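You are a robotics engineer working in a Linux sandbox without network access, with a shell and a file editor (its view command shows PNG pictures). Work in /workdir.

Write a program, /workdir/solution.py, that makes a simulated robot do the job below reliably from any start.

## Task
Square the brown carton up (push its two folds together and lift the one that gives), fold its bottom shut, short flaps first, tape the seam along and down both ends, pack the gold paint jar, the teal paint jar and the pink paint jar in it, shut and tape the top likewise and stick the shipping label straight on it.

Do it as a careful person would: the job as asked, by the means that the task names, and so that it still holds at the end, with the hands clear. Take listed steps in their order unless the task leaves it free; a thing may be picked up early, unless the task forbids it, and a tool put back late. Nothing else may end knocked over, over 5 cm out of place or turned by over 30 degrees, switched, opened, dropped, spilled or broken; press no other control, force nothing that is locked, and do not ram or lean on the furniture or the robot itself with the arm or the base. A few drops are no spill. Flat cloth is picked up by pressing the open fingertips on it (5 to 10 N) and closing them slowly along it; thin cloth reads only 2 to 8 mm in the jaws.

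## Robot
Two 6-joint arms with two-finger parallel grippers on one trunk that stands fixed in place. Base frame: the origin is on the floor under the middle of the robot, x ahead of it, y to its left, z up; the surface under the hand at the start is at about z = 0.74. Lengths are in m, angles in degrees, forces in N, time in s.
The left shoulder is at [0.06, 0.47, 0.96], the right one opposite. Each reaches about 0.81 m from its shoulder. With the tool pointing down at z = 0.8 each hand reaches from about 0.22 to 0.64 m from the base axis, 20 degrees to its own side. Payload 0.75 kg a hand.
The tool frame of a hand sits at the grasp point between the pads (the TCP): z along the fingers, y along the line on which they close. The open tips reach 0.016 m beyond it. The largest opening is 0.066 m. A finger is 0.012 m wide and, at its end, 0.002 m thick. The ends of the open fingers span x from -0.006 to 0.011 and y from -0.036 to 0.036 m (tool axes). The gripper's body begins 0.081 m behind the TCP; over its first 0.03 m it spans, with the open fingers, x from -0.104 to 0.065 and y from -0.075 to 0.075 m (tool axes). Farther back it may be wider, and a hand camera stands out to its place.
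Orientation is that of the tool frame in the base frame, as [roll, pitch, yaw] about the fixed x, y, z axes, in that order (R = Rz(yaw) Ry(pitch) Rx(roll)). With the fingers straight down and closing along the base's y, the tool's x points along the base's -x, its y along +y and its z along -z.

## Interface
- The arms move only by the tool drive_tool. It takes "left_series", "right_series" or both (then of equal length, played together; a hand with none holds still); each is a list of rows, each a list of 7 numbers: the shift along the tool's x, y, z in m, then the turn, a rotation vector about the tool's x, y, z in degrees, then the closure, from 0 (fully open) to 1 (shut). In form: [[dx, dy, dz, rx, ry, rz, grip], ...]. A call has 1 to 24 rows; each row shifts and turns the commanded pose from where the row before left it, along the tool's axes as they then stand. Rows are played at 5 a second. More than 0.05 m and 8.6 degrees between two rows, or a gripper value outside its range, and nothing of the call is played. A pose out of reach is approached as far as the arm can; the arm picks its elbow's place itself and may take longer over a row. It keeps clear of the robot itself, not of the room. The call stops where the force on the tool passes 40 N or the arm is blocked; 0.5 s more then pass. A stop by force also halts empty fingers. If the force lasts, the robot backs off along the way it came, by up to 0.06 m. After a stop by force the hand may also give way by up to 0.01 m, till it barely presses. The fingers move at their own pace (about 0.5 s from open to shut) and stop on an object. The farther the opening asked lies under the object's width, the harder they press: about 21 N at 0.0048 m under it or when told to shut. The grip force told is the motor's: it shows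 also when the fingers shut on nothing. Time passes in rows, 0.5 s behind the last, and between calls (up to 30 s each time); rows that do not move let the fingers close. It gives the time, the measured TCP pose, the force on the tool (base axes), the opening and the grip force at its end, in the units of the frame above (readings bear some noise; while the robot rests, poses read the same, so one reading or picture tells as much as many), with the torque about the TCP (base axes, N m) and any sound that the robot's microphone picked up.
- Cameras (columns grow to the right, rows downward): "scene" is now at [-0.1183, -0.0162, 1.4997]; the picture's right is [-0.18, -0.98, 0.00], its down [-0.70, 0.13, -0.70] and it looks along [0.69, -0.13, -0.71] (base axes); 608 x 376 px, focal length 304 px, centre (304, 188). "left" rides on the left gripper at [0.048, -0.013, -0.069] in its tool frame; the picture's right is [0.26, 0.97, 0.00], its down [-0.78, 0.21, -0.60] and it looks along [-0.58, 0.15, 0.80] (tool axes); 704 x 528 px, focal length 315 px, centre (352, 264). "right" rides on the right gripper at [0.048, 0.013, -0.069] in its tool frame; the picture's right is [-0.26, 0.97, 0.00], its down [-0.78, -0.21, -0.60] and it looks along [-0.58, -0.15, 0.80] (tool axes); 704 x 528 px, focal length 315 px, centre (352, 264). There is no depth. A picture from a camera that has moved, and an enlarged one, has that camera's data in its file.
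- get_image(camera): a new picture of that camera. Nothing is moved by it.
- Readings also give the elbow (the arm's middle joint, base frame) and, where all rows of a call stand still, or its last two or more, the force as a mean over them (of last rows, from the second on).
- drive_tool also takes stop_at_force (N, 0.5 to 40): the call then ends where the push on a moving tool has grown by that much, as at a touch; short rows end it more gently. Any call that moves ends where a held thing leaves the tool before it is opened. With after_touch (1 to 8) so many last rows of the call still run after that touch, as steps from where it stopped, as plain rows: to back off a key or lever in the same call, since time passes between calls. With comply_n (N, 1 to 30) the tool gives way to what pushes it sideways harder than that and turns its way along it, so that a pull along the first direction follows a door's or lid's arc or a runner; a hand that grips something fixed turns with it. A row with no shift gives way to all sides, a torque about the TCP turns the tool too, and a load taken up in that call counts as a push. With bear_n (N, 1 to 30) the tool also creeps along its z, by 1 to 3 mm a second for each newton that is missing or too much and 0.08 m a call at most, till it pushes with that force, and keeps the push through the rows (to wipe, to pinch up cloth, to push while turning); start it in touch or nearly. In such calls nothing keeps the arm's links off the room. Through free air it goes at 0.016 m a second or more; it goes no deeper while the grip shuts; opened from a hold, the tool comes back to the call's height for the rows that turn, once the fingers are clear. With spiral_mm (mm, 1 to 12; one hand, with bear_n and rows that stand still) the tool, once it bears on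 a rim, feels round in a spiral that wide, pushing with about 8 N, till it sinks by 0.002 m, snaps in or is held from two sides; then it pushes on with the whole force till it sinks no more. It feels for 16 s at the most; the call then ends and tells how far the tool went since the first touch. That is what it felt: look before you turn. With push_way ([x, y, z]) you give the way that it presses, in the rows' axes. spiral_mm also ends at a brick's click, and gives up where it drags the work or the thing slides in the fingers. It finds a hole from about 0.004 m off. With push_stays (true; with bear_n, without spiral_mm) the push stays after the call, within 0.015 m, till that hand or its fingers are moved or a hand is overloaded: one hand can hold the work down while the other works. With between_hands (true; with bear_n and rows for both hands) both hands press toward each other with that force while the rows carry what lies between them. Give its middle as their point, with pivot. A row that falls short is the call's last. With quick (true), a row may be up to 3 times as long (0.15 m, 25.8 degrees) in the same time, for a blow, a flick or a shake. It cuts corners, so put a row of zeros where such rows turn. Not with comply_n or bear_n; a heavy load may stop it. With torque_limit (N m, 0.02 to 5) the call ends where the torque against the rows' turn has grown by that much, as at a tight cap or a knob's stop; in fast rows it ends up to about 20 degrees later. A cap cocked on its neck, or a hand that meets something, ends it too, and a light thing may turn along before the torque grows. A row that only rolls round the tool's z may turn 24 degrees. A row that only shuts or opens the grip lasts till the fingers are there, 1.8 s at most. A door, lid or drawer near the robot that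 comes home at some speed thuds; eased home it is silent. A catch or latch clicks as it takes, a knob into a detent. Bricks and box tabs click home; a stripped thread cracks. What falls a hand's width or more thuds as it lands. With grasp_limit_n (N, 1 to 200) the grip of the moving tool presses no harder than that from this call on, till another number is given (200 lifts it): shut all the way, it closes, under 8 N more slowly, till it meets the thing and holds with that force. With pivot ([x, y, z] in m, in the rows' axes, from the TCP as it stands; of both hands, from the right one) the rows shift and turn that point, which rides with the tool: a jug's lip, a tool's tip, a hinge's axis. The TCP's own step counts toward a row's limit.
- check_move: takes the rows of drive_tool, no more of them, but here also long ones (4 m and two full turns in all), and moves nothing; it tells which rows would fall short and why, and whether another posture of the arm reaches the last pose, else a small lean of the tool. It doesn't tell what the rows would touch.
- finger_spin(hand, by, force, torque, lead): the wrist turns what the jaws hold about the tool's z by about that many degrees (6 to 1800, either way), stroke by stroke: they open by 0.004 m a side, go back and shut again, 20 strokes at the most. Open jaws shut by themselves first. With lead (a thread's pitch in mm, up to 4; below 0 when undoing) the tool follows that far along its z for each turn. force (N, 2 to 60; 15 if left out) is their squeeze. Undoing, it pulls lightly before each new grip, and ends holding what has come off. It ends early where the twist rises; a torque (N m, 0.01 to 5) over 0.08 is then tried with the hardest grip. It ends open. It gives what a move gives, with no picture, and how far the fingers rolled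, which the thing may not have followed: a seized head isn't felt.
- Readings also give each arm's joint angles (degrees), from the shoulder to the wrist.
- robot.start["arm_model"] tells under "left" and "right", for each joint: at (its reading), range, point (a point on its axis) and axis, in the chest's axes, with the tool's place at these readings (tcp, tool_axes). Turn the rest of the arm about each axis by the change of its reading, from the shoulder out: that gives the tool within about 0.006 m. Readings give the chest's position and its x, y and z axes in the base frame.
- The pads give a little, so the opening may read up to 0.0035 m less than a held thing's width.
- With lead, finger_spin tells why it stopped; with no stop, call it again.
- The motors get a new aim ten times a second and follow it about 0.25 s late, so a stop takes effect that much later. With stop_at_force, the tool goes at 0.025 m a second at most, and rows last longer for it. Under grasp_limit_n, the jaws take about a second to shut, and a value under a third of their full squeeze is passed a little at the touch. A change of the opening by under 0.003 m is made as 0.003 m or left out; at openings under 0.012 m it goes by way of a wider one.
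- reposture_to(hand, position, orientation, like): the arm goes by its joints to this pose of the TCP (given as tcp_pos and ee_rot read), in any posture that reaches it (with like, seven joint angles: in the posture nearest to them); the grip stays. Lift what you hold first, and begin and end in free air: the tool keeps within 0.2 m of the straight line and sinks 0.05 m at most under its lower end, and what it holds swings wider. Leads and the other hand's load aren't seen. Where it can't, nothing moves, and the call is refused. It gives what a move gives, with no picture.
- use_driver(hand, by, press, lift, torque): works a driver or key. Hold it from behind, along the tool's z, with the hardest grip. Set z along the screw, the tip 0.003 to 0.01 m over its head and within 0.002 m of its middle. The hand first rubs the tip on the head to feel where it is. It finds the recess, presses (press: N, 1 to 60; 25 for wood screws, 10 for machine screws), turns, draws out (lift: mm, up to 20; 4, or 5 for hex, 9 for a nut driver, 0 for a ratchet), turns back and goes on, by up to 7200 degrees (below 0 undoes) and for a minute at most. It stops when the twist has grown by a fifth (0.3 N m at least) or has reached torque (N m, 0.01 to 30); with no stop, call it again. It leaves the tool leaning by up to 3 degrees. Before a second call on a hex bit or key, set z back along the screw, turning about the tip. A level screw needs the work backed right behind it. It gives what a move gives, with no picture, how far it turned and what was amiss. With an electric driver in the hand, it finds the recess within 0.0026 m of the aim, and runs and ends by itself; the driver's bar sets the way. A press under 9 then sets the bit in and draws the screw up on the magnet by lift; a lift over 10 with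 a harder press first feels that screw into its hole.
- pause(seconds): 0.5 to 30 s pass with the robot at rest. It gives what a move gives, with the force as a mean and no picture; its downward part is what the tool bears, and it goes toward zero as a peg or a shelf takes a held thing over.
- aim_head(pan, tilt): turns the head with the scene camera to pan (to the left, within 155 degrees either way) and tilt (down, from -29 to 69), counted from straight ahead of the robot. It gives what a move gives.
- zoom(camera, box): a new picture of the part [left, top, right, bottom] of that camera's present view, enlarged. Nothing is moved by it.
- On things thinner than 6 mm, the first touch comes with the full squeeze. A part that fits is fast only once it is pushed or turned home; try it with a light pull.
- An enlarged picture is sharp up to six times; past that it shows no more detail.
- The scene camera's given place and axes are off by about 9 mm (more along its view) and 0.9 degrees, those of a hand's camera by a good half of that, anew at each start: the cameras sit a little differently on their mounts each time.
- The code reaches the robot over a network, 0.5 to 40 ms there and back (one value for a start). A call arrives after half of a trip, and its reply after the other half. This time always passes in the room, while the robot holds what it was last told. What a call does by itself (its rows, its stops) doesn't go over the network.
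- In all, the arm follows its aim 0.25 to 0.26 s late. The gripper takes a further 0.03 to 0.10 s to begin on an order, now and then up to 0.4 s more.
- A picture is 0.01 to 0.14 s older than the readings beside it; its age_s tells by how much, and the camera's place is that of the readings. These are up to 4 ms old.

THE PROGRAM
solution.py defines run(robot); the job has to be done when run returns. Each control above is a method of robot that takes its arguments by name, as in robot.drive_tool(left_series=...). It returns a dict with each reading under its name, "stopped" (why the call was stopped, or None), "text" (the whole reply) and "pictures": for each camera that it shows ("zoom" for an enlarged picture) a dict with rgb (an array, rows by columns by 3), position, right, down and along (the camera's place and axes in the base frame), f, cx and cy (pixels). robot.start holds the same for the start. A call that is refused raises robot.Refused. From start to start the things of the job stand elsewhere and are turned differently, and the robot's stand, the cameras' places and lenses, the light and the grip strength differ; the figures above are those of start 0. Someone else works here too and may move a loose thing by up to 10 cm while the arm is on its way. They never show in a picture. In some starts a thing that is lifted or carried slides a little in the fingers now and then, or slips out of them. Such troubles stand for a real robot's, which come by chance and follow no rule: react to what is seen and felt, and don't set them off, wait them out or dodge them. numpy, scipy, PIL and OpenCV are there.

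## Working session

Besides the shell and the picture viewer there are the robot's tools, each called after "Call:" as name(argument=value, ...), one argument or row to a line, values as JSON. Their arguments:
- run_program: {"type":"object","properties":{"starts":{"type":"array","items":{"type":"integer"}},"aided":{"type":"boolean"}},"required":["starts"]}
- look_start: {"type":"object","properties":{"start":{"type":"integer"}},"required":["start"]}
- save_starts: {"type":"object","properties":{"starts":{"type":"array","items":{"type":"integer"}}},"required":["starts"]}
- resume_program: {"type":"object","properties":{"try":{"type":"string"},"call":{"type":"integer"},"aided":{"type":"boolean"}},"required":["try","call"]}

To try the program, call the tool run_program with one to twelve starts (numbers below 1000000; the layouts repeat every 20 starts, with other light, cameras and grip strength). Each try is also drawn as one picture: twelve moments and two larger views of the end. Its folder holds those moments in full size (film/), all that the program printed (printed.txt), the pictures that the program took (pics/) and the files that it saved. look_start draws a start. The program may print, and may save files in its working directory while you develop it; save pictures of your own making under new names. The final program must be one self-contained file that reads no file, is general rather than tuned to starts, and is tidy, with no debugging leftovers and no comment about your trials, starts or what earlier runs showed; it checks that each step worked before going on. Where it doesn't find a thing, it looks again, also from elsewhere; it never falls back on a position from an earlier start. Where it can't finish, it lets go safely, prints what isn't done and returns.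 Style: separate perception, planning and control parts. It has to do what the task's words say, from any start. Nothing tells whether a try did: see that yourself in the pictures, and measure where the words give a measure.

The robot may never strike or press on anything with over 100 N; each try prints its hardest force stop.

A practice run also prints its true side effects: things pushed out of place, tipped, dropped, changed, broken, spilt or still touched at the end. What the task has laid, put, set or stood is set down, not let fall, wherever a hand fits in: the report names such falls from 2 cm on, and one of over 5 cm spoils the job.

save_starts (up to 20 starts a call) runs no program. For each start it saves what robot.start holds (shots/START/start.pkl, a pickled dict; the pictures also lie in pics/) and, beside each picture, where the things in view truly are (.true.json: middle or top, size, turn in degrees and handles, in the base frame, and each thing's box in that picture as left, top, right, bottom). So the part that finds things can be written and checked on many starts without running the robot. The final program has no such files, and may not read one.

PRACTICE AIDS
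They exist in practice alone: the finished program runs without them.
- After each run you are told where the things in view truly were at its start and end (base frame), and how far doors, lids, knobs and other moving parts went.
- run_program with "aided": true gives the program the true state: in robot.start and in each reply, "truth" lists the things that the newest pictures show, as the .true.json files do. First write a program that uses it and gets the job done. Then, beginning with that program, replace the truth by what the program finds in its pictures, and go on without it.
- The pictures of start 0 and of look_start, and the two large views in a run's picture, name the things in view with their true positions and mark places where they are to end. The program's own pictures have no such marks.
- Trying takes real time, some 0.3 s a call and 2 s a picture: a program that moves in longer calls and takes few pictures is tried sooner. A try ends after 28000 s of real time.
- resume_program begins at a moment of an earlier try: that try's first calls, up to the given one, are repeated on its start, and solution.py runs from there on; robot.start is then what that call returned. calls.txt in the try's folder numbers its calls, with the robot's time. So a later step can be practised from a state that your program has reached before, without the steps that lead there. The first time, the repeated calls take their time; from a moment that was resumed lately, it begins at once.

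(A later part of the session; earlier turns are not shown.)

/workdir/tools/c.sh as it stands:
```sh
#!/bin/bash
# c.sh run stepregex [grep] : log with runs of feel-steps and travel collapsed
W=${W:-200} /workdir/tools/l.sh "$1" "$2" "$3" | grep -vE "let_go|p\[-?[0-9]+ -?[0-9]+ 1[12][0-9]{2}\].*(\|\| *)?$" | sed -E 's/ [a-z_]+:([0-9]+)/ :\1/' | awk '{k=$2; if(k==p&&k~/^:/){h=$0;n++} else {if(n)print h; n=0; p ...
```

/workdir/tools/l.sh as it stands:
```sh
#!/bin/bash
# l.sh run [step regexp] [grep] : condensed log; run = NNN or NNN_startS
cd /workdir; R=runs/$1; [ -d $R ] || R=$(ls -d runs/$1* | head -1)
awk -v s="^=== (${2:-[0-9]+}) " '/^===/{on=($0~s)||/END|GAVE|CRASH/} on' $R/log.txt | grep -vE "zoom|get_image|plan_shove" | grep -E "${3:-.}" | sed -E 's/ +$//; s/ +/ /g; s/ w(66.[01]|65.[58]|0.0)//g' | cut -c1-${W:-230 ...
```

Call:
run_program(
  starts=[61,64,65,66,67,68,70,71,73,75,78,80],
  aided=true,
)

```text
start 61: the program ran to its end; ended at 1168 s after 621 calls; force stops 0; side effects: none; picture: runs/108_start61/film.png
truly, at the start (base frame, m): gold paint jar middle [0.353, 0.092, 0.772], turned 133.0 degrees; brown carton inside top [0.368, -0.216, 0.818], turned -99.0 degrees; teal paint jar middle [0.503, 0.153, 0.772], turned 133.0 degrees; pink paint jar middle [0.468, -0.009, 0.772], turned -176.0 degrees; shipping label middle [0.622, 0.057, 0.815], turned -99.0 degrees; brown carton left bottom flap middle [0.334, -0.175, 0.748], turned to 0.0 degrees (shut 90.0, open 0.0); brown carton left wall middle [0.416, -0.189, 0.748], turned to 2.0 degrees (shut 90.0, open 0.0); brown carton front bottom flap middle [0.325, -0.209, 0.742], turned to 0.0 degrees (shut 90.0, open 0.0); brown carton left top flap middle [0.497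, -0.202, 0.748], turned to 0.0 degrees (shut 90.0, open 0.0); brown carton front top flap middle [0.495, -0.238, 0.742], turned to 0.0 degrees (shut 90.0, open 0.0); brown carton back bottom flap middle [0.3, -0.357, 0.751], turned to 0.0 degrees (shut 90.0, open 0.0); brown carton back wall middle [0.385, -0.371, 0.751], turned to 178.0 degrees (shut 90.0, open 0.0); brown carton back top flap middle [0.471, -0.385, 0.751], turned to 0.0 degrees (shut 90.0, open 0.0); carton leaflet middle [0.697, -0.25, 0.873], turned -90.0 degrees; purple t-shirt middle [0.399, 0.303, 0.761], its own corners (two of the hem, then the upper outer ends) [[0.356, 0.295, 0.745], [0.342, 0.322, 0.742], [0.385, 0.258, 0.741], [0.342, 0.376, 0.741]], the middle of its top edge [0.438, 0.292, 0.746], 27% lying open
truly, at the end (base frame, m): brown carton middle [0.433, -0.049, 0.79], turned -37.0 degrees; gold paint jar middle [0.417, -0.07, 0.775], turned -105.0 degrees; teal paint jar middle [0.353, -0.148, 0.776], turned -168.0 degrees; pink paint jar middle [0.392, -0.112, 0.775], turned -101.0 degrees; shipping label middle [0.402, -0.084, 0.84], turned -128.0 degrees
truly, parts that move: brown carton left bottom flap turns from 90 (shut) to 0 (open) degrees: 0 at the start, -8.3 to 172 on the way, 90 at the end; brown carton left wall turns from 90 (shut) to 0 (open) degrees: 2 at the start, 2 to 129.6 on the way, 90.2 at the end; brown carton front bottom flap turns from 90 (shut) to 0 (open) degrees: 0 at the start, 0 to 90.6 on the way, 89.9 at the end; brown carton left top flap turns from 90 (shut) to 0 (open) degrees: 0 at the start, -6.9 to 170.9 on the way, 101.5 at the end; brown carton front top flap turns from 90 (shut) to 0 (open) degrees: 0 at the start, -1.3 to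 90.9 on the way, 90.9 at the end; brown carton back bottom flap turns from 90 (shut) to 0 (open) degrees: 0 at the start, 0 to 90.5 on the way, 89.9 at the end; brown carton back wall turns from 90 (shut) to 0 (open) degrees: 178 at the start, 50.4 to 178 on the way, 89.8 at the end; brown carton back top flap turns from 90 (shut) to 0 (open) degrees: 0 at the start, -1 to 91 on the way, 90.3 at the end

start 64: the program ran to its end; ended at 1178 s after 626 calls; force stops 0; side effects: none; picture: runs/108_start64/film.png
truly, at the start (base frame, m): brown carton middle [0.328, -0.14, 0.742], turned -77.0 degrees; gold paint jar middle [0.354, 0.198, 0.772], turned 76.0 degrees; brown carton inside top [0.287, -0.149, 0.818], turned -77.0 degrees; teal paint jar middle [0.25, 0.099, 0.772], turned -153.0 degrees; pink paint jar middle [0.356, 0.043, 0.772], turned -96.0 degrees; shipping label middle [0.473, 0.154, 0.815], turned -84.0 degrees; brown carton left wall middle [0.32, -0.106, 0.748], turned to 2.0 degrees (shut 90.0, open 0.0); brown carton left bottom flap middle [0.24, -0.124, 0.748], turned to 0.0 degrees (shut 90.0, open 0.0); brown carton front bottom flap middle [0.244, -0.159, 0.742], turned to 0.0 degrees (shut 90.0, open 0.0); brown carton left top flap middle [0.401, -0.088, 0.748], turned to 0.0 degrees (shut 90.0, open 0.0); brown carton front top flap middle [0.412, -0.121, 0.742], turned to 0.0 degrees (shut 90.0, open 0.0); brown carton back wall middle [0.361, -0.286, 0.751], turned to 178.0 degrees (shut 90.0, open 0.0); label feeder middle [0.498, 0.157, 0.777], turned -84.0 degrees; brown carton back bottom flap middle [0.277, -0.305, 0.751], turned to 0.0 degrees (shut 90.0, open 0.0); purple t-shirt middle [0.349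, 0.353, 0.761], its own corners (two of the hem, then the upper outer ends) [[0.306, 0.345, 0.745], [0.292, 0.372, 0.742], [0.335, 0.308, 0.741], [0.292, 0.427, 0.741]], the middle of its top edge [0.388, 0.342, 0.746], 27% lying open; brown carton back top flap middle [0.445, -0.267, 0.751], turned to 0.0 degrees (shut 90.0, open 0.0)
truly, at the end (base frame, m): brown carton middle [0.402, -0.057, 0.79], turned -38.0 degrees; gold paint jar middle [0.381, -0.073, 0.776], turned 131.0 degrees; teal paint jar middle [0.312, -0.149, 0.775], turned -70.0 degrees; pink paint jar middle [0.352, -0.123, 0.775], turned -20.0 degrees; shipping label middle [0.37, -0.087, 0.84], turned -127.0 degrees
truly, parts that move: brown carton left wall turns from 90 (shut) to 0 (open) degrees: 2 at the start, 2 to 129.9 on the way, 92.3 at the end; brown carton left bottom flap turns from 90 (shut) to 0 (open) degrees: 0 at the start, -7.1 to 171.6 on the way, 98.3 at the end; brown carton front bottom flap turns from 90 (shut) to 0 (open) degrees: 0 at the start, 0 to 90.6 on the way, 90 at the end; brown carton left top flap turns from 90 (shut) to 0 (open) degrees: 0 at the start, -7.7 to 171.7 on the way, 90.4 at the end; brown carton front top flap turns from 90 (shut) to 0 (open) degrees: 0 at the start, -0.8 to 90.4 on the way, 90.3 at the end; brown carton back wall turns from 90 (shut) to 0 (open) degrees: 178 at the start, 50.1 to 178 on the way, 87.7 at the end; brown carton back bottom flap turns from 90 (shut) to 0 (open) degrees: 0 at the start, 0 to 90.6 on the way, 90 at the end; brown carton back top flap turns from 90 (shut) to 0 (open) degrees: 0 at the start, 0 to 90.3 on the way, 89.6 at the end

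start 65: the program ran to its end; ended at 1431 s after 799 calls; force stops 0; side effects: none; picture: runs/108_start65/film.png
truly, at the start (base frame, m): brown carton middle [0.434, -0.163, 0.742], turned -94.0 degrees; gold paint jar middle [0.418, 0.122, 0.772], turned 7.0 degrees; brown carton inside top [0.392, -0.16, 0.818], turned -94.0 degrees; teal paint jar middle [0.329, 0.074, 0.772], turned -33.0 degrees; pink paint jar middle [0.45, 0.039, 0.772], turned 170.0 degrees; shipping label middle [0.618, 0.072, 0.815], turned -72.0 degrees; purple t-shirt middle [0.399, 0.303, 0.761], its own corners (two of the hem, then the upper outer ends) [[0.356, 0.295, 0.745], [0.342, 0.322, 0.742], [0.385, 0.258, 0.741], [0.342, 0.376, 0.741]], the middle of its top edge [0.438, 0.292, 0.746], 27% lying open; brown carton left bottom flap middle [0.354, -0.123, 0.748], turned to 0.0 degrees (shut 90.0, open 0.0); brown carton front bottom flap middle [0.348, -0.157, 0.742], turned to 0.0 degrees (shut 90.0, open 0.0); brown carton left wall middle [0.436, -0.128, 0.748], turned to 2.0 degrees (shut 90.0, open 0.0); brown carton back bottom flap middle [0.339, -0.307, 0.751], turned to 0.0 degrees (shut 90.0, open 0.0); brown carton back wall middle [0.425, -0.312, 0.751], turned to 178.0 degrees (shut 90.0, open 0.0); brown carton left top flap middle [0.519, -0.133, 0.748], turned to 0.0 degrees (shut 90.0, open 0.0); brown carton front top flap middle [0.52, -0.168, 0.742], turned to 0.0 degrees (shut 90.0, open 0.0); label feeder middle [0.643, 0.08, 0.777], turned -72.0 degrees; brown carton back top flap middle [0.511, -0.318, 0.751], turned to 0.0 degrees (shut 90.0, open 0.0)
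truly, at the end (base frame, m): brown carton middle [0.423, -0.05, 0.79], turned -37.0 degrees; gold paint jar middle [0.411, -0.073, 0.776], turned 84.0 degrees; teal paint jar middle [0.348, -0.153, 0.775], turned 47.0 degrees; pink paint jar middle [0.382, -0.119, 0.775], turned -142.0 degrees; shipping label middle [0.398, -0.087, 0.84], turned -126.0 degrees
truly, parts that move: brown carton left bottom flap turns from 90 (shut) to 0 (open) degrees: 0 at the start, -12.2 to 172 on the way, 97.9 at the end; brown carton front bottom flap turns from 90 (shut) to 0 (open) degrees: 0 at the start, 0 to 91 on the way, 90 at the end; brown carton left wall turns from 90 (shut) to 0 (open) degrees: 2 at the start, 2 to 134.4 on the way, 89.5 at the end; brown carton back bottom flap turns from 90 (shut) to 0 (open) degrees: 0 at the start, 0 to 91 on the way, 90 at the end; brown carton back wall turns from 90 (shut) to 0 (open) degrees: 178 at the start, 45.6 to 178 on the way, 90.5 at the end; brown carton left top flap turns from 90 (shut) to 0 (open) degrees: 0 at the start, -7.4 to 172 on the way, 101.9 at the end; brown carton front top flap turns from 90 (shut) to 0 (open) degrees: 0 at the start, -0.5 to 91 on the way, 91 at the end; brown carton back top flap turns from 90 (shut) to 0 (open) degrees: 0 at the start, -1.3 to 91 on the way, 90.3 at the end
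Trying to move the teal jar aside: the jar is not in the hand.
Trying to shut and tape the top: the tape does not run along the seam and down the wall.
Trying to stick the label on: a hand felt nothing where it should.
Trying to stick the label on: a hand felt nothing where it should.

start 66: the program ran to its end; ended at 1197 s after 646 calls; force stops 0; side effects: none; picture: runs/108_start66/film.png
truly, at the start (base frame, m): brown carton middle [0.368, -0.191, 0.742], turned -72.0 degrees; gold paint jar middle [0.335, -0.01, 0.772], turned -80.0 degrees; brown carton inside top [0.328, -0.204, 0.818], turned -72.0 degrees; teal paint jar middle [0.349, 0.176, 0.772], turned 82.0 degrees; pink paint jar middle [0.419, 0.08, 0.772], turned -131.0 degrees; shipping label middle [0.548, 0.093, 0.815], turned -92.0 degrees; brown carton left wall middle [0.357, -0.157, 0.748], turned to 2.0 degrees (shut 90.0, open 0.0); brown carton left bottom flap middle [0.279, -0.184, 0.748], turned to 0.0 degrees (shut 90.0, open 0.0); brown carton front bottom flap middle [0.286, -0.218, 0.742], turned to 0.0 degrees (shut 90.0, open 0.0); brown carton left top flap middle [0.435, -0.131, 0.748], turned to 0.0 degrees (shut 90.0, open 0.0); brown carton back wall middle [0.415, -0.333, 0.751], turned to 178.0 degrees (shut 90.0, open 0.0); brown carton front top flap middle [0.45, -0.163, 0.742], turned to 0.0 degrees (shut 90.0, open 0.0); purple t-shirt middle [0.399, 0.303, 0.761], its own corners (two of the hem, then the upper outer ends) [[0.356, 0.295, 0.745], [0.342, 0.322, 0.742], [0.385, 0.258, 0.741], [0.342, 0.377, 0.741]], the middle of its top edge [0.438, 0.292, 0.746], 27% lying open; brown carton back bottom flap middle [0.334, -0.36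, 0.751], turned to 0.0 degrees (shut 90.0, open 0.0); brown carton back top flap middle [0.497, -0.306, 0.751], turned to 0.0 degrees (shut 90.0, open 0.0); label feeder middle [0.574, 0.092, 0.777], turned -92.0 degrees
truly, at the end (base frame, m): brown carton middle [0.43, -0.048, 0.79], turned -36.0 degrees; gold paint jar middle [0.417, -0.074, 0.776], turned -24.0 degrees; teal paint jar middle [0.351, -0.149, 0.775], turned 171.0 degrees; pink paint jar middle [0.39, -0.12, 0.775], turned -56.0 degrees; shipping label middle [0.397, -0.084, 0.84], turned -126.0 degrees
truly, parts that move: brown carton left wall turns from 90 (shut) to 0 (open) degrees: 2 at the start, 2 to 134.5 on the way, 90.6 at the end; brown carton left bottom flap turns from 90 (shut) to 0 (open) degrees: 0 at the start, -11.4 to 172 on the way, 90 at the end; brown carton front bottom flap turns from 90 (shut) to 0 (open) degrees: 0 at the start, -0.2 to 90.5 on the way, 89.9 at the end; brown carton left top flap turns from 90 (shut) to 0 (open) degrees: 0 at the start, -7.2 to 172 on the way, 92.3 at the end; brown carton back wall turns from 90 (shut) to 0 (open) degrees: 178 at the start, 45.5 to 178 on the way, 89.4 at the end; brown carton front top flap turns from 90 (shut) to 0 (open) degrees: 0 at the start, -0.1 to 90.4 on the way, 90.4 at the end; brown carton back bottom flap turns from 90 (shut) to 0 (open) degrees: 0 at the start, 0 to 90.5 on the way, 89.9 at the end; brown carton back top flap turns from 90 (shut) to 0 (open) degrees: 0 at the start, -0.7 to 90.5 on the way, 89.8 at the end
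Trying to square the carton: the carton is not square.

start 67: the program ran to its end; ended at 1159 s after 627 calls; force stops 0; side effects: none; picture: runs/108_start67/film.png
truly, at the start (base frame, m): brown carton middle [0.383, -0.165, 0.742], turned -100.0 degrees; gold paint jar middle [0.291, 0.005, 0.772], turned 151.0 degrees; brown carton inside top [0.341, -0.157, 0.818], turned -100.0 degrees; teal paint jar middle [0.441, 0.114, 0.772], turned -15.0 degrees; pink paint jar middle [0.451, 0.014, 0.772], turned -36.0 degrees; shipping label middle [0.567, 0.008, 0.815], turned -98.0 degrees; purple t-shirt middle [0.349, 0.253, 0.761], its own corners (two of the hem, then the upper outer ends) [[0.306, 0.245, 0.745], [0.292, 0.272, 0.742], [0.335, 0.208, 0.741], [0.292, 0.326, 0.741]], the middle of its top edge [0.388, 0.242, 0.746], 27% lying open; brown carton left bottom flap middle [0.308, -0.115, 0.748], turned to 0.0 degrees (shut 90.0, open 0.0); brown carton front bottom flap middle [0.298, -0.149, 0.742], turned to 0.0 degrees (shut 90.0, open 0.0); brown carton left wall middle [0.389, -0.13, 0.748], turned to 2.0 degrees (shut 90.0, open 0.0); brown carton back bottom flap middle [0.271, -0.297, 0.751], turned to 0.0 degrees (shut 90.0, open 0.0); brown carton back wall middle [0.356, -0.312, 0.751], turned to 178.0 degrees (shut 90.0, open 0.0); brown carton left top flap middle [0.47, -0.145, 0.748], turned to 0.0 degrees (shut 90.0, open 0.0); brown carton front top flap middle [0.468, -0.18, 0.742], turned to 0.0 degrees (shut 90.0, open 0.0); label feeder middle [0.593, 0.004, 0.777], turned -98.0 degrees; brown carton back top flap middle [0.441, -0.327, 0.751], turned to 0.0 degrees (shut 90.0, open 0.0)
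truly, at the end (base frame, m): brown carton middle [0.402, -0.051, 0.79], turned -35.0 degrees; gold paint jar middle [0.382, -0.07, 0.775], turned -128.0 degrees; teal paint jar middle [0.329, -0.156, 0.776], turned 93.0 degrees; pink paint jar middle [0.369, -0.118, 0.775], turned 29.0 degrees; shipping label middle [0.37, -0.087, 0.84], turned -123.0 degrees
truly, parts that move: brown carton left bottom flap turns from 90 (shut) to 0 (open) degrees: 0 at the start, -9.6 to 172 on the way, 89.7 at the end; brown carton front bottom flap turns from 90 (shut) to 0 (open) degrees: 0 at the start, 0 to 90.2 on the way, 89.9 at the end; brown carton left wall turns from 90 (shut) to 0 (open) degrees: 2 at the start, 2 to 133.2 on the way, 89.8 at the end; brown carton back bottom flap turns from 90 (shut) to 0 (open) degrees: 0 at the start, 0 to 90.5 on the way, 89.9 at the end; brown carton back wall turns from 90 (shut) to 0 (open) degrees: 178 at the start, 46.8 to 178 on the way, 90.2 at the end; brown carton left top flap turns from 90 (shut) to 0 (open) degrees: 0 at the start, -8 to 172 on the way, 93.5 at the end; brown carton front top flap turns from 90 (shut) to 0 (open) degrees: 0 at the start, -1 to 90.6 on the way, 90.5 at the end; brown carton back top flap turns from 90 (shut) to 0 (open) degrees: 0 at the start, -0.9 to 90.3 on the way, 89.7 at the end

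start 68: the program ran to its end; ended at 1184 s after 625 calls; force stops 0; side effects: none; picture: runs/108_start68/film.png
truly, at the start (base frame, m): brown carton middle [0.424, -0.06, 0.742], turned -99.0 degrees; gold paint jar middle [0.356, 0.224, 0.772], turned 163.0 degrees; brown carton inside top [0.383, -0.053, 0.818], turned -99.0 degrees; teal paint jar middle [0.45, 0.156, 0.772], turned -125.0 degrees; pink paint jar middle [0.459, 0.326, 0.772], turned -110.0 degrees; shipping label middle [0.59, 0.205, 0.815], turned -54.0 degrees; brown carton left bottom flap middle [0.348, -0.012, 0.748], turned to 0.0 degrees (shut 90.0, open 0.0); brown carton front bottom flap middle [0.339, -0.046, 0.742], turned to 0.0 degrees (shut 90.0, open 0.0); brown carton left wall middle [0.43, -0.025, 0.748], turned to 2.0 degrees (shut 90.0, open 0.0); brown carton back bottom flap middle [0.315, -0.194, 0.751], turned to 0.0 degrees (shut 90.0, open 0.0); purple t-shirt middle [0.399, 0.453, 0.761], its own corners (two of the hem, then the upper outer ends) [[0.356, 0.445, 0.745], [0.342, 0.472, 0.742], [0.385, 0.408, 0.741], [0.342, 0.527, 0.741]], the middle of its top edge [0.438, 0.442, 0.746], 27% lying open; brown carton back wall middle [0.4, -0.208, 0.751], turned to 178.0 degrees (shut 90.0, open 0.0); brown carton left top flap middle [0.511, -0.039, 0.748], turned to 0.0 degrees (shut 90.0, open 0.0); brown carton front top flap middle [0.509, -0.074, 0.742], turned to 0.0 degrees (shut 90.0, open 0.0); label feeder middle [0.611, 0.22, 0.777], turned -54.0 degrees; brown carton back top flap middle [0.485, -0.222, 0.751], turned to 0.0 degrees (shut 90.0, open 0.0)
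truly, at the end (base frame, m): brown carton middle [0.425, -0.053, 0.79], turned -35.0 degrees; gold paint jar middle [0.42, -0.081, 0.776], turned -43.0 degrees; teal paint jar middle [0.358, -0.162, 0.775], turned -47.0 degrees; pink paint jar middle [0.388, -0.124, 0.775], turned -57.0 degrees; shipping label middle [0.404, -0.093, 0.84], turned -124.0 degrees
truly, parts that move: brown carton left bottom flap turns from 90 (shut) to 0 (open) degrees: 0 at the start, -8.9 to 172 on the way, 90.8 at the end; brown carton front bottom flap turns from 90 (shut) to 0 (open) degrees: 0 at the start, -1.5 to 90.6 on the way, 89.9 at the end; brown carton left wall turns from 90 (shut) to 0 (open) degrees: 2 at the start, 2 to 135 on the way, 89.2 at the end; brown carton back bottom flap turns from 90 (shut) to 0 (open) degrees: 0 at the start, -1.5 to 90.5 on the way, 89.9 at the end; brown carton back wall turns from 90 (shut) to 0 (open) degrees: 178 at the start, 45 to 178 on the way, 90.8 at the end; brown carton left top flap turns from 90 (shut) to 0 (open) degrees: 0 at the start, -7.7 to 172 on the way, 92.7 at the end; brown carton front top flap turns from 90 (shut) to 0 (open) degrees: 0 at the start, -0.7 to 90.5 on the way, 90.4 at the end; brown carton back top flap turns from 90 (shut) to 0 (open) degrees: 0 at the start, -1.4 to 90.4 on the way, 89.8 at the end
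Trying to square the carton: the carton is not square.

start 70: the program ran to its end; ended at 1169 s after 611 calls; force stops 1, the hardest at 44 N; side effects: none; picture: runs/108_start70/film.png
truly, at the start (base frame, m): brown carton middle [0.402, 0.021, 0.742], turned -88.0 degrees; gold paint jar middle [0.402, 0.213, 0.772], turned -104.0 degrees; brown carton inside top [0.36, 0.02, 0.818], turned -88.0 degrees; teal paint jar middle [0.441, 0.288, 0.772], turned -21.0 degrees; pink paint jar middle [0.544, 0.166, 0.772], turned 41.0 degrees; shipping label middle [0.601, 0.278, 0.815], turned -87.0 degrees; brown carton front bottom flap middle [0.316, 0.019, 0.742], turned to 0.0 degrees (shut 90.0, open 0.0); brown carton left bottom flap middle [0.319, 0.054, 0.748], turned to 0.0 degrees (shut 90.0, open 0.0); brown carton left wall middle [0.401, 0.056, 0.748], turned to 2.0 degrees (shut 90.0, open 0.0); brown carton back bottom flap middle [0.32, -0.131, 0.751], turned to 0.0 degrees (shut 90.0, open 0.0); brown carton back wall middle [0.406, -0.129, 0.751], turned to 178.0 degrees (shut 90.0, open 0.0); brown carton left top flap middle [0.484, 0.058, 0.748], turned to 0.0 degrees (shut 90.0, open 0.0); brown carton front top flap middle [0.488, 0.023, 0.742], turned to 0.0 degrees (shut 90.0, open 0.0); brown carton back top flap middle [0.492, -0.127, 0.751], turned to 0.0 degrees (shut 90.0, open 0.0); purple t-shirt middle [0.449, 0.453, 0.761], its own corners (two of the hem, then the upper outer ends) [[0.406, 0.445, 0.745], [0.392, 0.472, 0.742], [0.435, 0.408, 0.741], [0.392, 0.526, 0.741]], the middle of its top edge [0.488, 0.442, 0.746], 27% lying open; label feeder middle [0.627, 0.279, 0.777], turned -87.0 degrees
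truly, at the end (base frame, m): brown carton middle [0.428, -0.049, 0.79], turned -37.0 degrees; gold paint jar middle [0.416, -0.076, 0.775], turned 26.0 degrees; teal paint jar middle [0.356, -0.151, 0.776], turned 38.0 degrees; pink paint jar middle [0.383, -0.111, 0.775], turned 111.0 degrees; shipping label middle [0.395, -0.088, 0.84], turned -127.0 degrees
truly, parts that move: brown carton front bottom flap turns from 90 (shut) to 0 (open) degrees: 0 at the start, -1.5 to 90.9 on the way, 89.9 at the end; brown carton left bottom flap turns from 90 (shut) to 0 (open) degrees: 0 at the start, -10.4 to 172 on the way, 94.7 at the end; brown carton left wall turns from 90 (shut) to 0 (open) degrees: 2 at the start, 2 to 130.1 on the way, 89.8 at the end; brown carton back bottom flap turns from 90 (shut) to 0 (open) degrees: 0 at the start, -1.4 to 90.8 on the way, 89.9 at the end; brown carton back wall turns from 90 (shut) to 0 (open) degrees: 178 at the start, 49.9 to 178 on the way, 90.2 at the end; brown carton left top flap turns from 90 (shut) to 0 (open) degrees: 0 at the start, -10.6 to 172 on the way, 95.2 at the end; brown carton front top flap turns from 90 (shut) to 0 (open) degrees: 0 at the start, -0.9 to 90.7 on the way, 90.6 at the end; brown carton back top flap turns from 90 (shut) to 0 (open) degrees: 0 at the start, -2.2 to 90.6 on the way, 90.1 at the end
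Trying to square the carton: the carton is not square.
Trying to tip the carton on its side: a hand met something.
Trying to pack the pink jar: the jar was moved.

start 71: the program ran to its end; ended at 1206 s after 638 calls; force stops 0; side effects: none; picture: runs/108_start71/film.png
truly, at the start (base frame, m): brown carton middle [0.478, -0.075, 0.742], turned -90.0 degrees; gold paint jar middle [0.506, 0.213, 0.772], turned 55.0 degrees; brown carton inside top [0.436, -0.075, 0.818], turned -90.0 degrees; teal paint jar middle [0.361, 0.187, 0.772], turned 16.0 degrees; pink paint jar middle [0.463, 0.09, 0.772], turned -39.0 degrees; shipping label middle [0.62, 0.18, 0.815], turned -90.0 degrees; brown carton front bottom flap middle [0.392, -0.075, 0.742], turned to 0.0 degrees (shut 90.0, open 0.0); brown carton left bottom flap middle [0.396, -0.04, 0.748], turned to 0.0 degrees (shut 90.0, open 0.0); brown carton back bottom flap middle [0.392, -0.225, 0.751], turned to 0.0 degrees (shut 90.0, open 0.0); brown carton left wall middle [0.478, -0.04, 0.748], turned to 2.0 degrees (shut 90.0, open 0.0); brown carton back wall middle [0.478, -0.225, 0.751], turned to 178.0 degrees (shut 90.0, open 0.0); brown carton left top flap middle [0.56, -0.04, 0.748], turned to 0.0 degrees (shut 90.0, open 0.0); brown carton front top flap middle [0.564, -0.075, 0.742], turned to 0.0 degrees (shut 90.0, open 0.0); brown carton back top flap middle [0.564, -0.225, 0.751], turned to 0.0 degrees (shut 90.0, open 0.0); purple t-shirt middle [0.449, 0.403, 0.761], its own corners (two of the hem, then the upper outer ends) [[0.406, 0.395, 0.745], [0.392, 0.422, 0.742], [0.435, 0.358, 0.741], [0.392, 0.477, 0.741]], the middle of its top edge [0.488, 0.392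, 0.746], 27% lying open; label feeder middle [0.646, 0.18, 0.777], turned -90.0 degrees
truly, at the end (base frame, m): brown carton middle [0.436, -0.038, 0.79], turned -40.0 degrees; gold paint jar middle [0.412, -0.055, 0.776], turned 170.0 degrees; teal paint jar middle [0.351, -0.134, 0.775], turned 41.0 degrees; pink paint jar middle [0.385, -0.101, 0.775], turned -13.0 degrees; shipping label middle [0.398, -0.069, 0.84], turned -128.0 degrees
truly, parts that move: brown carton front bottom flap turns from 90 (shut) to 0 (open) degrees: 0 at the start, 0 to 90.7 on the way, 89.9 at the end; brown carton left bottom flap turns from 90 (shut) to 0 (open) degrees: 0 at the start, -7.7 to 172 on the way, 98.3 at the end; brown carton back bottom flap turns from 90 (shut) to 0 (open) degrees: 0 at the start, 0 to 91 on the way, 89.9 at the end; brown carton left wall turns from 90 (shut) to 0 (open) degrees: 2 at the start, 2 to 132.9 on the way, 90.1 at the end; brown carton back wall turns from 90 (shut) to 0 (open) degrees: 178 at the start, 47.1 to 178 on the way, 89.9 at the end; brown carton left top flap turns from 90 (shut) to 0 (open) degrees: 0 at the start, -7.5 to 172 on the way, 95.5 at the end; brown carton front top flap turns from 90 (shut) to 0 (open) degrees: 0 at the start, -0.8 to 90.7 on the way, 90.5 at the end; brown carton back top flap turns from 90 (shut) to 0 (open) degrees: 0 at the start, 0 to 90.3 on the way, 89.7 at the end
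Trying to stand the carton up: the carton is not in the hand.

start 73: the program ran to its end; ended at 1152 s after 634 calls; force stops 0; side effects: none; picture: runs/108_start73/film.png
truly, at the start (base frame, m): brown carton middle [0.478, -0.125, 0.742], turned -90.0 degrees; gold paint jar middle [0.353, 0.177, 0.772], turned 94.0 degrees; brown carton inside top [0.436, -0.125, 0.818], turned -90.0 degrees; teal paint jar middle [0.439, 0.2, 0.772], turned -26.0 degrees; pink paint jar middle [0.432, 0.059, 0.772], turned 178.0 degrees; shipping label middle [0.62, 0.13, 0.815], turned -90.0 degrees; brown carton left bottom flap middle [0.396, -0.09, 0.748], turned to 0.0 degrees (shut 90.0, open 0.0); brown carton front bottom flap middle [0.392, -0.125, 0.742], turned to 0.0 degrees (shut 90.0, open 0.0); brown carton left wall middle [0.478, -0.09, 0.748], turned to 2.0 degrees (shut 90.0, open 0.0); brown carton back bottom flap middle [0.392, -0.275, 0.751], turned to 0.0 degrees (shut 90.0, open 0.0); brown carton back wall middle [0.478, -0.275, 0.751], turned to 178.0 degrees (shut 90.0, open 0.0); brown carton left top flap middle [0.56, -0.09, 0.748], turned to 0.0 degrees (shut 90.0, open 0.0); purple t-shirt middle [0.449, 0.353, 0.761], its own corners (two of the hem, then the upper outer ends) [[0.406, 0.345, 0.745], [0.392, 0.372, 0.742], [0.435, 0.308, 0.741], [0.392, 0.426, 0.741]], the middle of its top edge [0.488, 0.342, 0.746], 27% lying open; brown carton front top flap middle [0.564, -0.125, 0.742], turned to 0.0 degrees (shut 90.0, open 0.0)
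truly, at the end (base frame, m): brown carton middle [0.426, -0.046, 0.79], turned -36.0 degrees; gold paint jar middle [0.396, -0.073, 0.767], turned -5.0 degrees; teal paint jar middle [0.348, -0.148, 0.775], turned 20.0 degrees; pink paint jar middle [0.391, -0.127, 0.777], turned -121.0 degrees; shipping label middle [0.394, -0.083, 0.84], turned -125.0 degrees
truly, parts that move: brown carton left bottom flap turns from 90 (shut) to 0 (open) degrees: 0 at the start, -10.1 to 172 on the way, 89.9 at the end; brown carton front bottom flap turns from 90 (shut) to 0 (open) degrees: 0 at the start, 0 to 90.4 on the way, 89.9 at the end; brown carton left wall turns from 90 (shut) to 0 (open) degrees: 2 at the start, 2 to 133 on the way, 89.6 at the end; brown carton back bottom flap turns from 90 (shut) to 0 (open) degrees: 0 at the start, 0 to 90.6 on the way, 89.9 at the end; brown carton back wall turns from 90 (shut) to 0 (open) degrees: 178 at the start, 47 to 178 on the way, 90.4 at the end; brown carton left top flap turns from 90 (shut) to 0 (open) degrees: 0 at the start, -9.2 to 172 on the way, 94.5 at the end; brown carton front top flap turns from 90 (shut) to 0 (open) degrees: 0 at the start, -0.6 to 90.6 on the way, 90.6 at the end; brown carton back top flap turns from 90 (shut) to 0 (open) degrees: 0 at the start, -0.5 to 90.2 on the way, 89.7 at the end

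start 75: the program ran to its end; ended at 1183 s after 634 calls; force stops 0; side effects: none; picture: runs/108_start75/film.png
truly, at the start (base frame, m): brown carton middle [0.376, -0.257, 0.742], turned -94.0 degrees; gold paint jar middle [0.358, -0.052, 0.772], turned -14.0 degrees; brown carton inside top [0.334, -0.255, 0.818], turned -94.0 degrees; teal paint jar middle [0.417, 0.106, 0.772], turned 7.0 degrees; pink paint jar middle [0.443, -0.057, 0.772], turned 130.0 degrees; shipping label middle [0.587, 0.064, 0.815], turned -83.0 degrees; brown carton back top flap middle [0.453, -0.412, 0.751], turned to 0.0 degrees (shut 90.0, open 0.0); brown carton front top flap middle [0.462, -0.263, 0.742], turned to 0.0 degrees (shut 90.0, open 0.0); brown carton left top flap middle [0.46, -0.228, 0.748], turned to 0.0 degrees (shut 90.0, open 0.0); purple t-shirt middle [0.399, 0.253, 0.761], its own corners (two of the hem, then the upper outer ends) [[0.356, 0.245, 0.745], [0.342, 0.272, 0.742], [0.385, 0.208, 0.741], [0.342, 0.326, 0.741]], the middle of its top edge [0.438, 0.242, 0.746], 27% lying open; brown carton back wall middle [0.366, -0.407, 0.751], turned to 178.0 degrees (shut 90.0, open 0.0); carton leaflet middle [0.678, -0.278, 0.873], turned -89.0 degrees; brown carton left wall middle [0.378, -0.222, 0.748], turned to 2.0 degrees (shut 90.0, open 0.0); brown carton back bottom flap middle [0.28, -0.402, 0.751], turned to 0.0 degrees (shut 90.0, open 0.0); brown carton front bottom flap middle [0.29, -0.252, 0.742], turned to 0.0 degrees (shut 90.0, open 0.0); label feeder middle [0.613, 0.067, 0.777], turned -83.0 degrees
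truly, at the end (base frame, m): brown carton middle [0.43, -0.051, 0.79], turned -36.0 degrees; teal paint jar middle [0.343, -0.145, 0.775], turned 92.0 degrees; pink paint jar middle [0.386, -0.125, 0.775], turned -156.0 degrees; shipping label middle [0.397, -0.085, 0.84], turned -125.0 degrees
truly, parts that move: brown carton back top flap turns from 90 (shut) to 0 (open) degrees: 0 at the start, -0.8 to 90.1 on the way, 89.6 at the end; brown carton front top flap turns from 90 (shut) to 0 (open) degrees: 0 at the start, -1.3 to 90.5 on the way, 90.4 at the end; brown carton left top flap turns from 90 (shut) to 0 (open) degrees: 0 at the start, -6.9 to 172 on the way, 95.7 at the end; brown carton back wall turns from 90 (shut) to 0 (open) degrees: 178 at the start, 45.2 to 178 on the way, 87.9 at the end; brown carton left wall turns from 90 (shut) to 0 (open) degrees: 2 at the start, 2 to 134.8 on the way, 92.1 at the end; brown carton back bottom flap turns from 90 (shut) to 0 (open) degrees: 0 at the start, -1.2 to 90.4 on the way, 89.9 at the end; brown carton front bottom flap turns from 90 (shut) to 0 (open) degrees: 0 at the start, -0.7 to 90 on the way, 89.9 at the end; brown carton left bottom flap turns from 90 (shut) to 0 (open) degrees: 0 at the start, -8.8 to 172 on the way, 89.7 at the end
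Trying to square the carton: the carton is not square.

start 78: the program ran to its end; ended at 1169 s after 615 calls; force stops 0; side effects: none; picture: runs/108_start78/film.png
truly, at the start (base frame, m): brown carton middle [0.436, -0.112, 0.742], turned -100.0 degrees; gold paint jar middle [0.547, 0.131, 0.772], turned -164.0 degrees; brown carton inside top [0.394, -0.104, 0.818], turned -100.0 degrees; teal paint jar middle [0.367, 0.12, 0.772], turned -176.0 degrees; pink paint jar middle [0.457, 0.157, 0.772], turned 91.0 degrees; shipping label middle [0.659, 0.201, 0.815], turned -77.0 degrees; brown carton left bottom flap middle [0.361, -0.063, 0.748], turned to 0.0 degrees (shut 90.0, open 0.0); brown carton front bottom flap middle [0.351, -0.097, 0.742], turned to 0.0 degrees (shut 90.0, open 0.0); purple t-shirt middle [0.449, 0.403, 0.761], its own corners (two of the hem, then the upper outer ends) [[0.406, 0.395, 0.745], [0.392, 0.422, 0.742], [0.435, 0.358, 0.741], [0.392, 0.476, 0.741]], the middle of its top edge [0.488, 0.392, 0.746], 27% lying open; brown carton left wall middle [0.442, -0.077, 0.748], turned to 2.0 degrees (shut 90.0, open 0.0); brown carton back bottom flap middle [0.325, -0.244, 0.751], turned to 0.0 degrees (shut 90.0, open 0.0); brown carton back wall middle [0.41, -0.259, 0.751], turned to 178.0 degrees (shut 90.0, open 0.0); brown carton left top flap middle [0.523, -0.091, 0.748], turned to 0.0 degrees (shut 90.0, open 0.0); brown carton front top flap middle [0.521, -0.126, 0.742], turned to 0.0 degrees (shut 90.0, open 0.0); brown carton back top flap middle [0.495, -0.274, 0.751], turned to 0.0 degrees (shut 90.0, open 0.0); label feeder middle [0.684, 0.207, 0.777], turned -77.0 degrees
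truly, at the end (base frame, m): brown carton middle [0.429, -0.041, 0.79], turned -37.0 degrees; gold paint jar middle [0.416, -0.071, 0.776], turned -149.0 degrees; teal paint jar middle [0.358, -0.147, 0.775], turned -127.0 degrees; pink paint jar middle [0.39, -0.111, 0.775], turned 129.0 degrees; shipping label middle [0.398, -0.077, 0.841], turned -126.0 degrees
truly, parts that move: brown carton left bottom flap turns from 90 (shut) to 0 (open) degrees: 0 at the start, -8.6 to 172 on the way, 89.7 at the end; brown carton front bottom flap turns from 90 (shut) to 0 (open) degrees: 0 at the start, 0 to 90.3 on the way, 89.9 at the end; brown carton left wall turns from 90 (shut) to 0 (open) degrees: 2 at the start, 2 to 128.7 on the way, 88.2 at the end; brown carton back bottom flap turns from 90 (shut) to 0 (open) degrees: 0 at the start, 0 to 90.4 on the way, 89.9 at the end; brown carton back wall turns from 90 (shut) to 0 (open) degrees: 178 at the start, 51.3 to 178 on the way, 91.8 at the end; brown carton left top flap turns from 90 (shut) to 0 (open) degrees: 0 at the start, -9 to 172 on the way, 92.6 at the end; brown carton front top flap turns from 90 (shut) to 0 (open) degrees: 0 at the start, -1.1 to 90.4 on the way, 90.4 at the end; brown carton back top flap turns from 90 (shut) to 0 (open) degrees: 0 at the start, -0.8 to 90 on the way, 89.5 at the end
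Trying to square the carton: the carton is not square.

start 80: the program ran to its end; ended at 1173 s after 619 calls; force stops 0; side effects: none; picture: runs/108_start80/film.png
truly, at the start (base frame, m): brown carton middle [0.302, -0.197, 0.742], turned -87.0 degrees; gold paint jar middle [0.435, 0.032, 0.772], turned -5.0 degrees; brown carton inside top [0.26, -0.199, 0.818], turned -87.0 degrees; teal paint jar middle [0.349, 0.06, 0.772], turned 4.0 degrees; pink paint jar middle [0.36, -0.034, 0.772], turned -32.0 degrees; shipping label middle [0.536, 0.032, 0.815], turned -88.0 degrees; label feeder middle [0.562, 0.032, 0.777], turned -88.0 degrees; purple t-shirt middle [0.349, 0.253, 0.761], its own corners (two of the hem, then the upper outer ends) [[0.306, 0.245, 0.745], [0.292, 0.272, 0.742], [0.335, 0.208, 0.741], [0.292, 0.326, 0.741]], the middle of its top edge [0.388, 0.242, 0.746], 27% lying open; brown carton left top flap middle [0.382, -0.157, 0.748], turned to 0.0 degrees (shut 90.0, open 0.0); brown carton left wall middle [0.3, -0.162, 0.748], turned to 2.0 degrees (shut 90.0, open 0.0); brown carton front top flap middle [0.388, -0.192, 0.742], turned to 0.0 degrees (shut 90.0, open 0.0); brown carton left bottom flap middle [0.217, -0.166, 0.748], turned to 0.0 degrees (shut 90.0, open 0.0); brown carton front bottom flap middle [0.215, -0.201, 0.742], turned to 0.0 degrees (shut 90.0, open 0.0); brown carton back wall middle [0.309, -0.346, 0.751], turned to 178.0 degrees (shut 90.0, open 0.0); brown carton back top flap middle [0.396, -0.342, 0.751], turned to 0.0 degrees (shut 90.0, open 0.0); brown carton back bottom flap middle [0.223, -0.351, 0.751], turned to 0.0 degrees (shut 90.0, open 0.0)
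truly, at the end (base frame, m): brown carton middle [0.414, -0.052, 0.79], turned -41.0 degrees; gold paint jar middle [0.387, -0.066, 0.775], turned 143.0 degrees; teal paint jar middle [0.325, -0.14, 0.776], turned 87.0 degrees; pink paint jar middle [0.364, -0.107, 0.775], turned 44.0 degrees; shipping label middle [0.383, -0.089, 0.84], turned -130.0 degrees
truly, parts that move: brown carton left top flap turns from 90 (shut) to 0 (open) degrees: 0 at the start, -8.1 to 172 on the way, 91.5 at the end; brown carton left wall turns from 90 (shut) to 0 (open) degrees: 2 at the start, 2 to 135 on the way, 91.3 at the end; brown carton front top flap turns from 90 (shut) to 0 (open) degrees: 0 at the start, -1.1 to 90.4 on the way, 90.3 at the end; brown carton left bottom flap turns from 90 (shut) to 0 (open) degrees: 0 at the start, -6.6 to 172 on the way, 90.4 at the end; brown carton front bottom flap turns from 90 (shut) to 0 (open) degrees: 0 at the start, 0 to 90.6 on the way, 90 at the end; brown carton back wall turns from 90 (shut) to 0 (open) degrees: 178 at the start, 45 to 178 on the way, 88.7 at the end; brown carton back top flap turns from 90 (shut) to 0 (open) degrees: 0 at the start, -1.4 to 90.4 on the way, 89.8 at the end; brown carton back bottom flap turns from 90 (shut) to 0 (open) degrees: 0 at the start, -0.8 to 90.5 on the way, 90 at the end
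```

```bash
cd /workdir; for r in runs/108*; do echo "$r $(grep -o 'label\[.*' $r/log.txt | tail -1) | $(grep 'saw gun' $r/log.txt | cut -c11-26 | tr '\n' ' ') | $(grep 'pack_jar' $r/log.txt | grep -o 'gold\[.*' | tail -1)"; done; tools/c.sh 108_start73 "11|12|13" "jar|gold" | grep -E "gold\[|===" | sed -E 's/\|\|.*(gold\[)/\1/' | cut -c1-170
```

```text
runs/108_start61 label[-4 31 50]rel yaw-1 tilt1 z[839 840] |  [600 -601] 7  [600 -601] 7  [600 -603] 6  [601 -602] 6  [601 -605] 6  | gold[0 51 -14]t0 teal[-3 -51 -14]t0 pink[7 2 -14]t0
runs/108_start64 label[-4 34 50]rel yaw1 tilt0 z[840 841] |  [599 -547] 2  [599 -548] 2  [596 -559] -1  [597 -560] -1  [616 -550] 0  | gold[-3 51 -14]t0 teal[-11 -51 -14]t0 pink[5 -7 -14]t0
runs/108_start65 label[1 32 50]rel yaw1 tilt1 z[839 840] |  [602 -585] 3  [601 -586] 2  [603 -577] 3  [603 -577] 4  [603 -583] 4  [604 -583] 4  [602 -584] 4  | gold[4 52 -14]t1 teal[0 -51 -14]t1 pink[7 -4 -14]t1
runs/108_start66 label[-5 28 50]rel yaw-0 tilt0 z[839 841] |  [600 -588] 2  [600 -588] 2  [605 -574] 3  [606 -576] 3  [602 -584] 4  | gold[4 49 -14]t0 teal[-5 -51 -14]t0 pink[12 -7 -14]t0
runs/108_start67 label[-6 29 50]rel yaw2 tilt0 z[839 841] |  [600 -650] -4  [601 -648] -3  [599 -667] -6  [600 -668] -6  [596 -660] -7  | gold[0 37 -14]t0 teal[-11 -52 -14]t0 pink[12 -10 -14]t0
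runs/108_start68 label[5 32 50]rel yaw1 tilt0 z[839 841] |  [582 -448] 10  [580 -449] 10  [591 -428] 13  [591 -427] 14  [577 -449] 12  | gold[11 51 -14]t0 teal[5 -51 -14]t0 pink[12 -2 -14]t1
runs/108_start70 label[-3 26 50]rel yaw-0 tilt1 z[839 841] |  [631 -448] 3  [631 -449] 3  [626 -396] 16  [626 -398] 16  [642 -423] 14  | gold[10 50 -14]t1 teal[4 -46 -14]t1 pink[12 1 -14]t1
runs/108_start71 label[-9 29 50]rel yaw2 tilt1 z[839 841] |  [656 -483] 9  [656 -483] 9  [659 -495] 6  [658 -496] 6  [659 -489] 6  | gold[-6 50 -14]t0 teal[-4 -52 -14]t1 pink[1 -4 -14]t1
runs/108_start73 label[-4 28 50]rel yaw1 tilt1 z[839 841] |  [657 -528] 10  [657 -529] 10  [658 -517] 12  [658 -516] 12  [657 -524] 12  | gold[-12 38 -23]t91 teal[0 -51 -14]t1 pink[18 -8 -12]t7
runs/108_start75 label[-4 30 50]rel yaw1 tilt0 z[839 841] |  [620 -629] 13  [621 -629] 13  [623 -648] 8  [623 -650] 8  [618 -647] 7  | gold[6 50 -14]t0 teal[-15 -51 -14]t0 pink[9 -9 -14]t0
runs/108_start78 label[-5 29 51]rel yaw1 tilt0 z[840 842] |  [668 -499] 10  [668 -499] 10  [672 -535] 2  [673 -534] 3  [660 -519] 2  | gold[5 45 -14]t0 teal[3 -51 -14]t0 pink[8 -4 -14]t0
runs/108_start80 label[2 29 50]rel yaw0 tilt0 z[840 841] |  [540 -643] 13  [539 -643] 13  [543 -650] 12  [542 -650] 12  [541 -647] 12  | gold[-11 51 -14]t0 teal[-10 -49 -14]t0 pink[-1 5 -14]t0
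=== 11 pack the gold jar (after call 361, t=647.2, real 1135)
#371 :1661 |l p[411 183 992] e[1 1 -2] F[-9 9 -4] w42.0 gold[-72 20 175]t1
#372 :1661 |l p[425 104 992] e[0 0 -2] F[-9 12 -5] w42.0 gold[3 16 176]t2
#375 :1664 |l p[425 104 838] e[-1 0 -2] F[2 -3 4] w42.0 gold[3 15 21]t2
#376 :1665 |l p[441 111 814] e[0 1 -1] F[-10 11 0] w42.0 gold[0 33 -2]t2
#377 :1666 |l p[442 111 802] e[0 2 -1] F[0 0 4] w58.0 gold[1 35 -14]t0
#378 :1667 |l p[425 102 964] e[-1 -2 0] F[0 1 -7] w58.0 gold[1 35 -14]t0
=== 12 pack the teal jar (after call 381, t=687.1, real 1189)
#387 :1619 |l p[445 536 902] e[2 -1 1] F[1 0 4] gold[1 35 -14]t0
#388 :1620 |l p[444 536 841] e[1 -1 0] F[2 0 4] gold[1 35 -14]t0
#390 :1625 |l p[438 528 800] e[1 -1 -1] F[-5 -2 4] w43.2 gold[1 35 -14]t0
#391 :1661 |l p[358 92 994] e[1 0 0] F[-11 12 -5] w43.2 gold[1 35 -14]t0 teal[-1 -27 178]t1
#392 :1661 |l p[357 86 993] e[1 -1 -1] F[-11 13 -7] w43.2 gold[1 35 -14]t0 teal[5 -29 177]t1
#395 :1664 |l p[356 87 838] e[0 0 -2] F[2 -3 2] w43.2 gold[1 35 -14]t0 teal[4 -29 22]t1
#396 :1665 |l p[339 85 813] e[0 0 -2] F[10 -11 -5] w43.2 gold[1 35 -14]t0 teal[2 -45 -3]t1
#397 :1666 |l p[338 85 802] e[-2 0 -1] F[0 0 4] w58.3 gold[1 35 -14]t0 teal[0 -48 -14]t0
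#398 :1667 |l p[358 87 965] e[1 0 1] F[-1 0 -6] w58.3 gold[1 35 -14]t0 teal[0 -48 -14]t0
=== 13 pack the pink jar (after call 401, t=726.0, real 1242)
#410 :1661 |l p[389 130 994] e[-1 1 0] F[-11 10 -6] w45.0 gold[1 35 -14]t0 teal[1 -48 -14]t0 pink[-32 11 177]t2
#411 :1661 |l p[395 72 994] e[-1 0 -1] F[-14 15 -9] w45.0 gold[1 35 -14]t0 teal[1 -48 -14]t0 pink[28 3 177]t2
#414 :1664 |l p[388 55 863] e[-7 -17 23] r[-3 -1 -1] F[2 -12 21] w45.0 gold[11 30 -10]t19 teal[0 -48 -14]t0 pink[44 -7 46]t4
#415 :1665 |l p[390 87 814] e[-2 -3 -2] F[11 -14 -5] w45.0 gold[-11 38 -23]t91 teal[0 -50 -14]t0 pink[20 -7 -3]t3
#416 :1666 |l p[391 90 800] e[-1 1 -2] F[-6 5 1] w58.0 gold[-12 38 -23]t91 teal[0 -51 -14]t1 pink[18 -8 -12]t7
#417 :1667 |l p[396 73 963] e[0 1 -1] F[0 0 -6] w58.0 gold[-12 38 -23]t91 teal[0 -51 -14]t1 pink[18 -8 -12]t7
```

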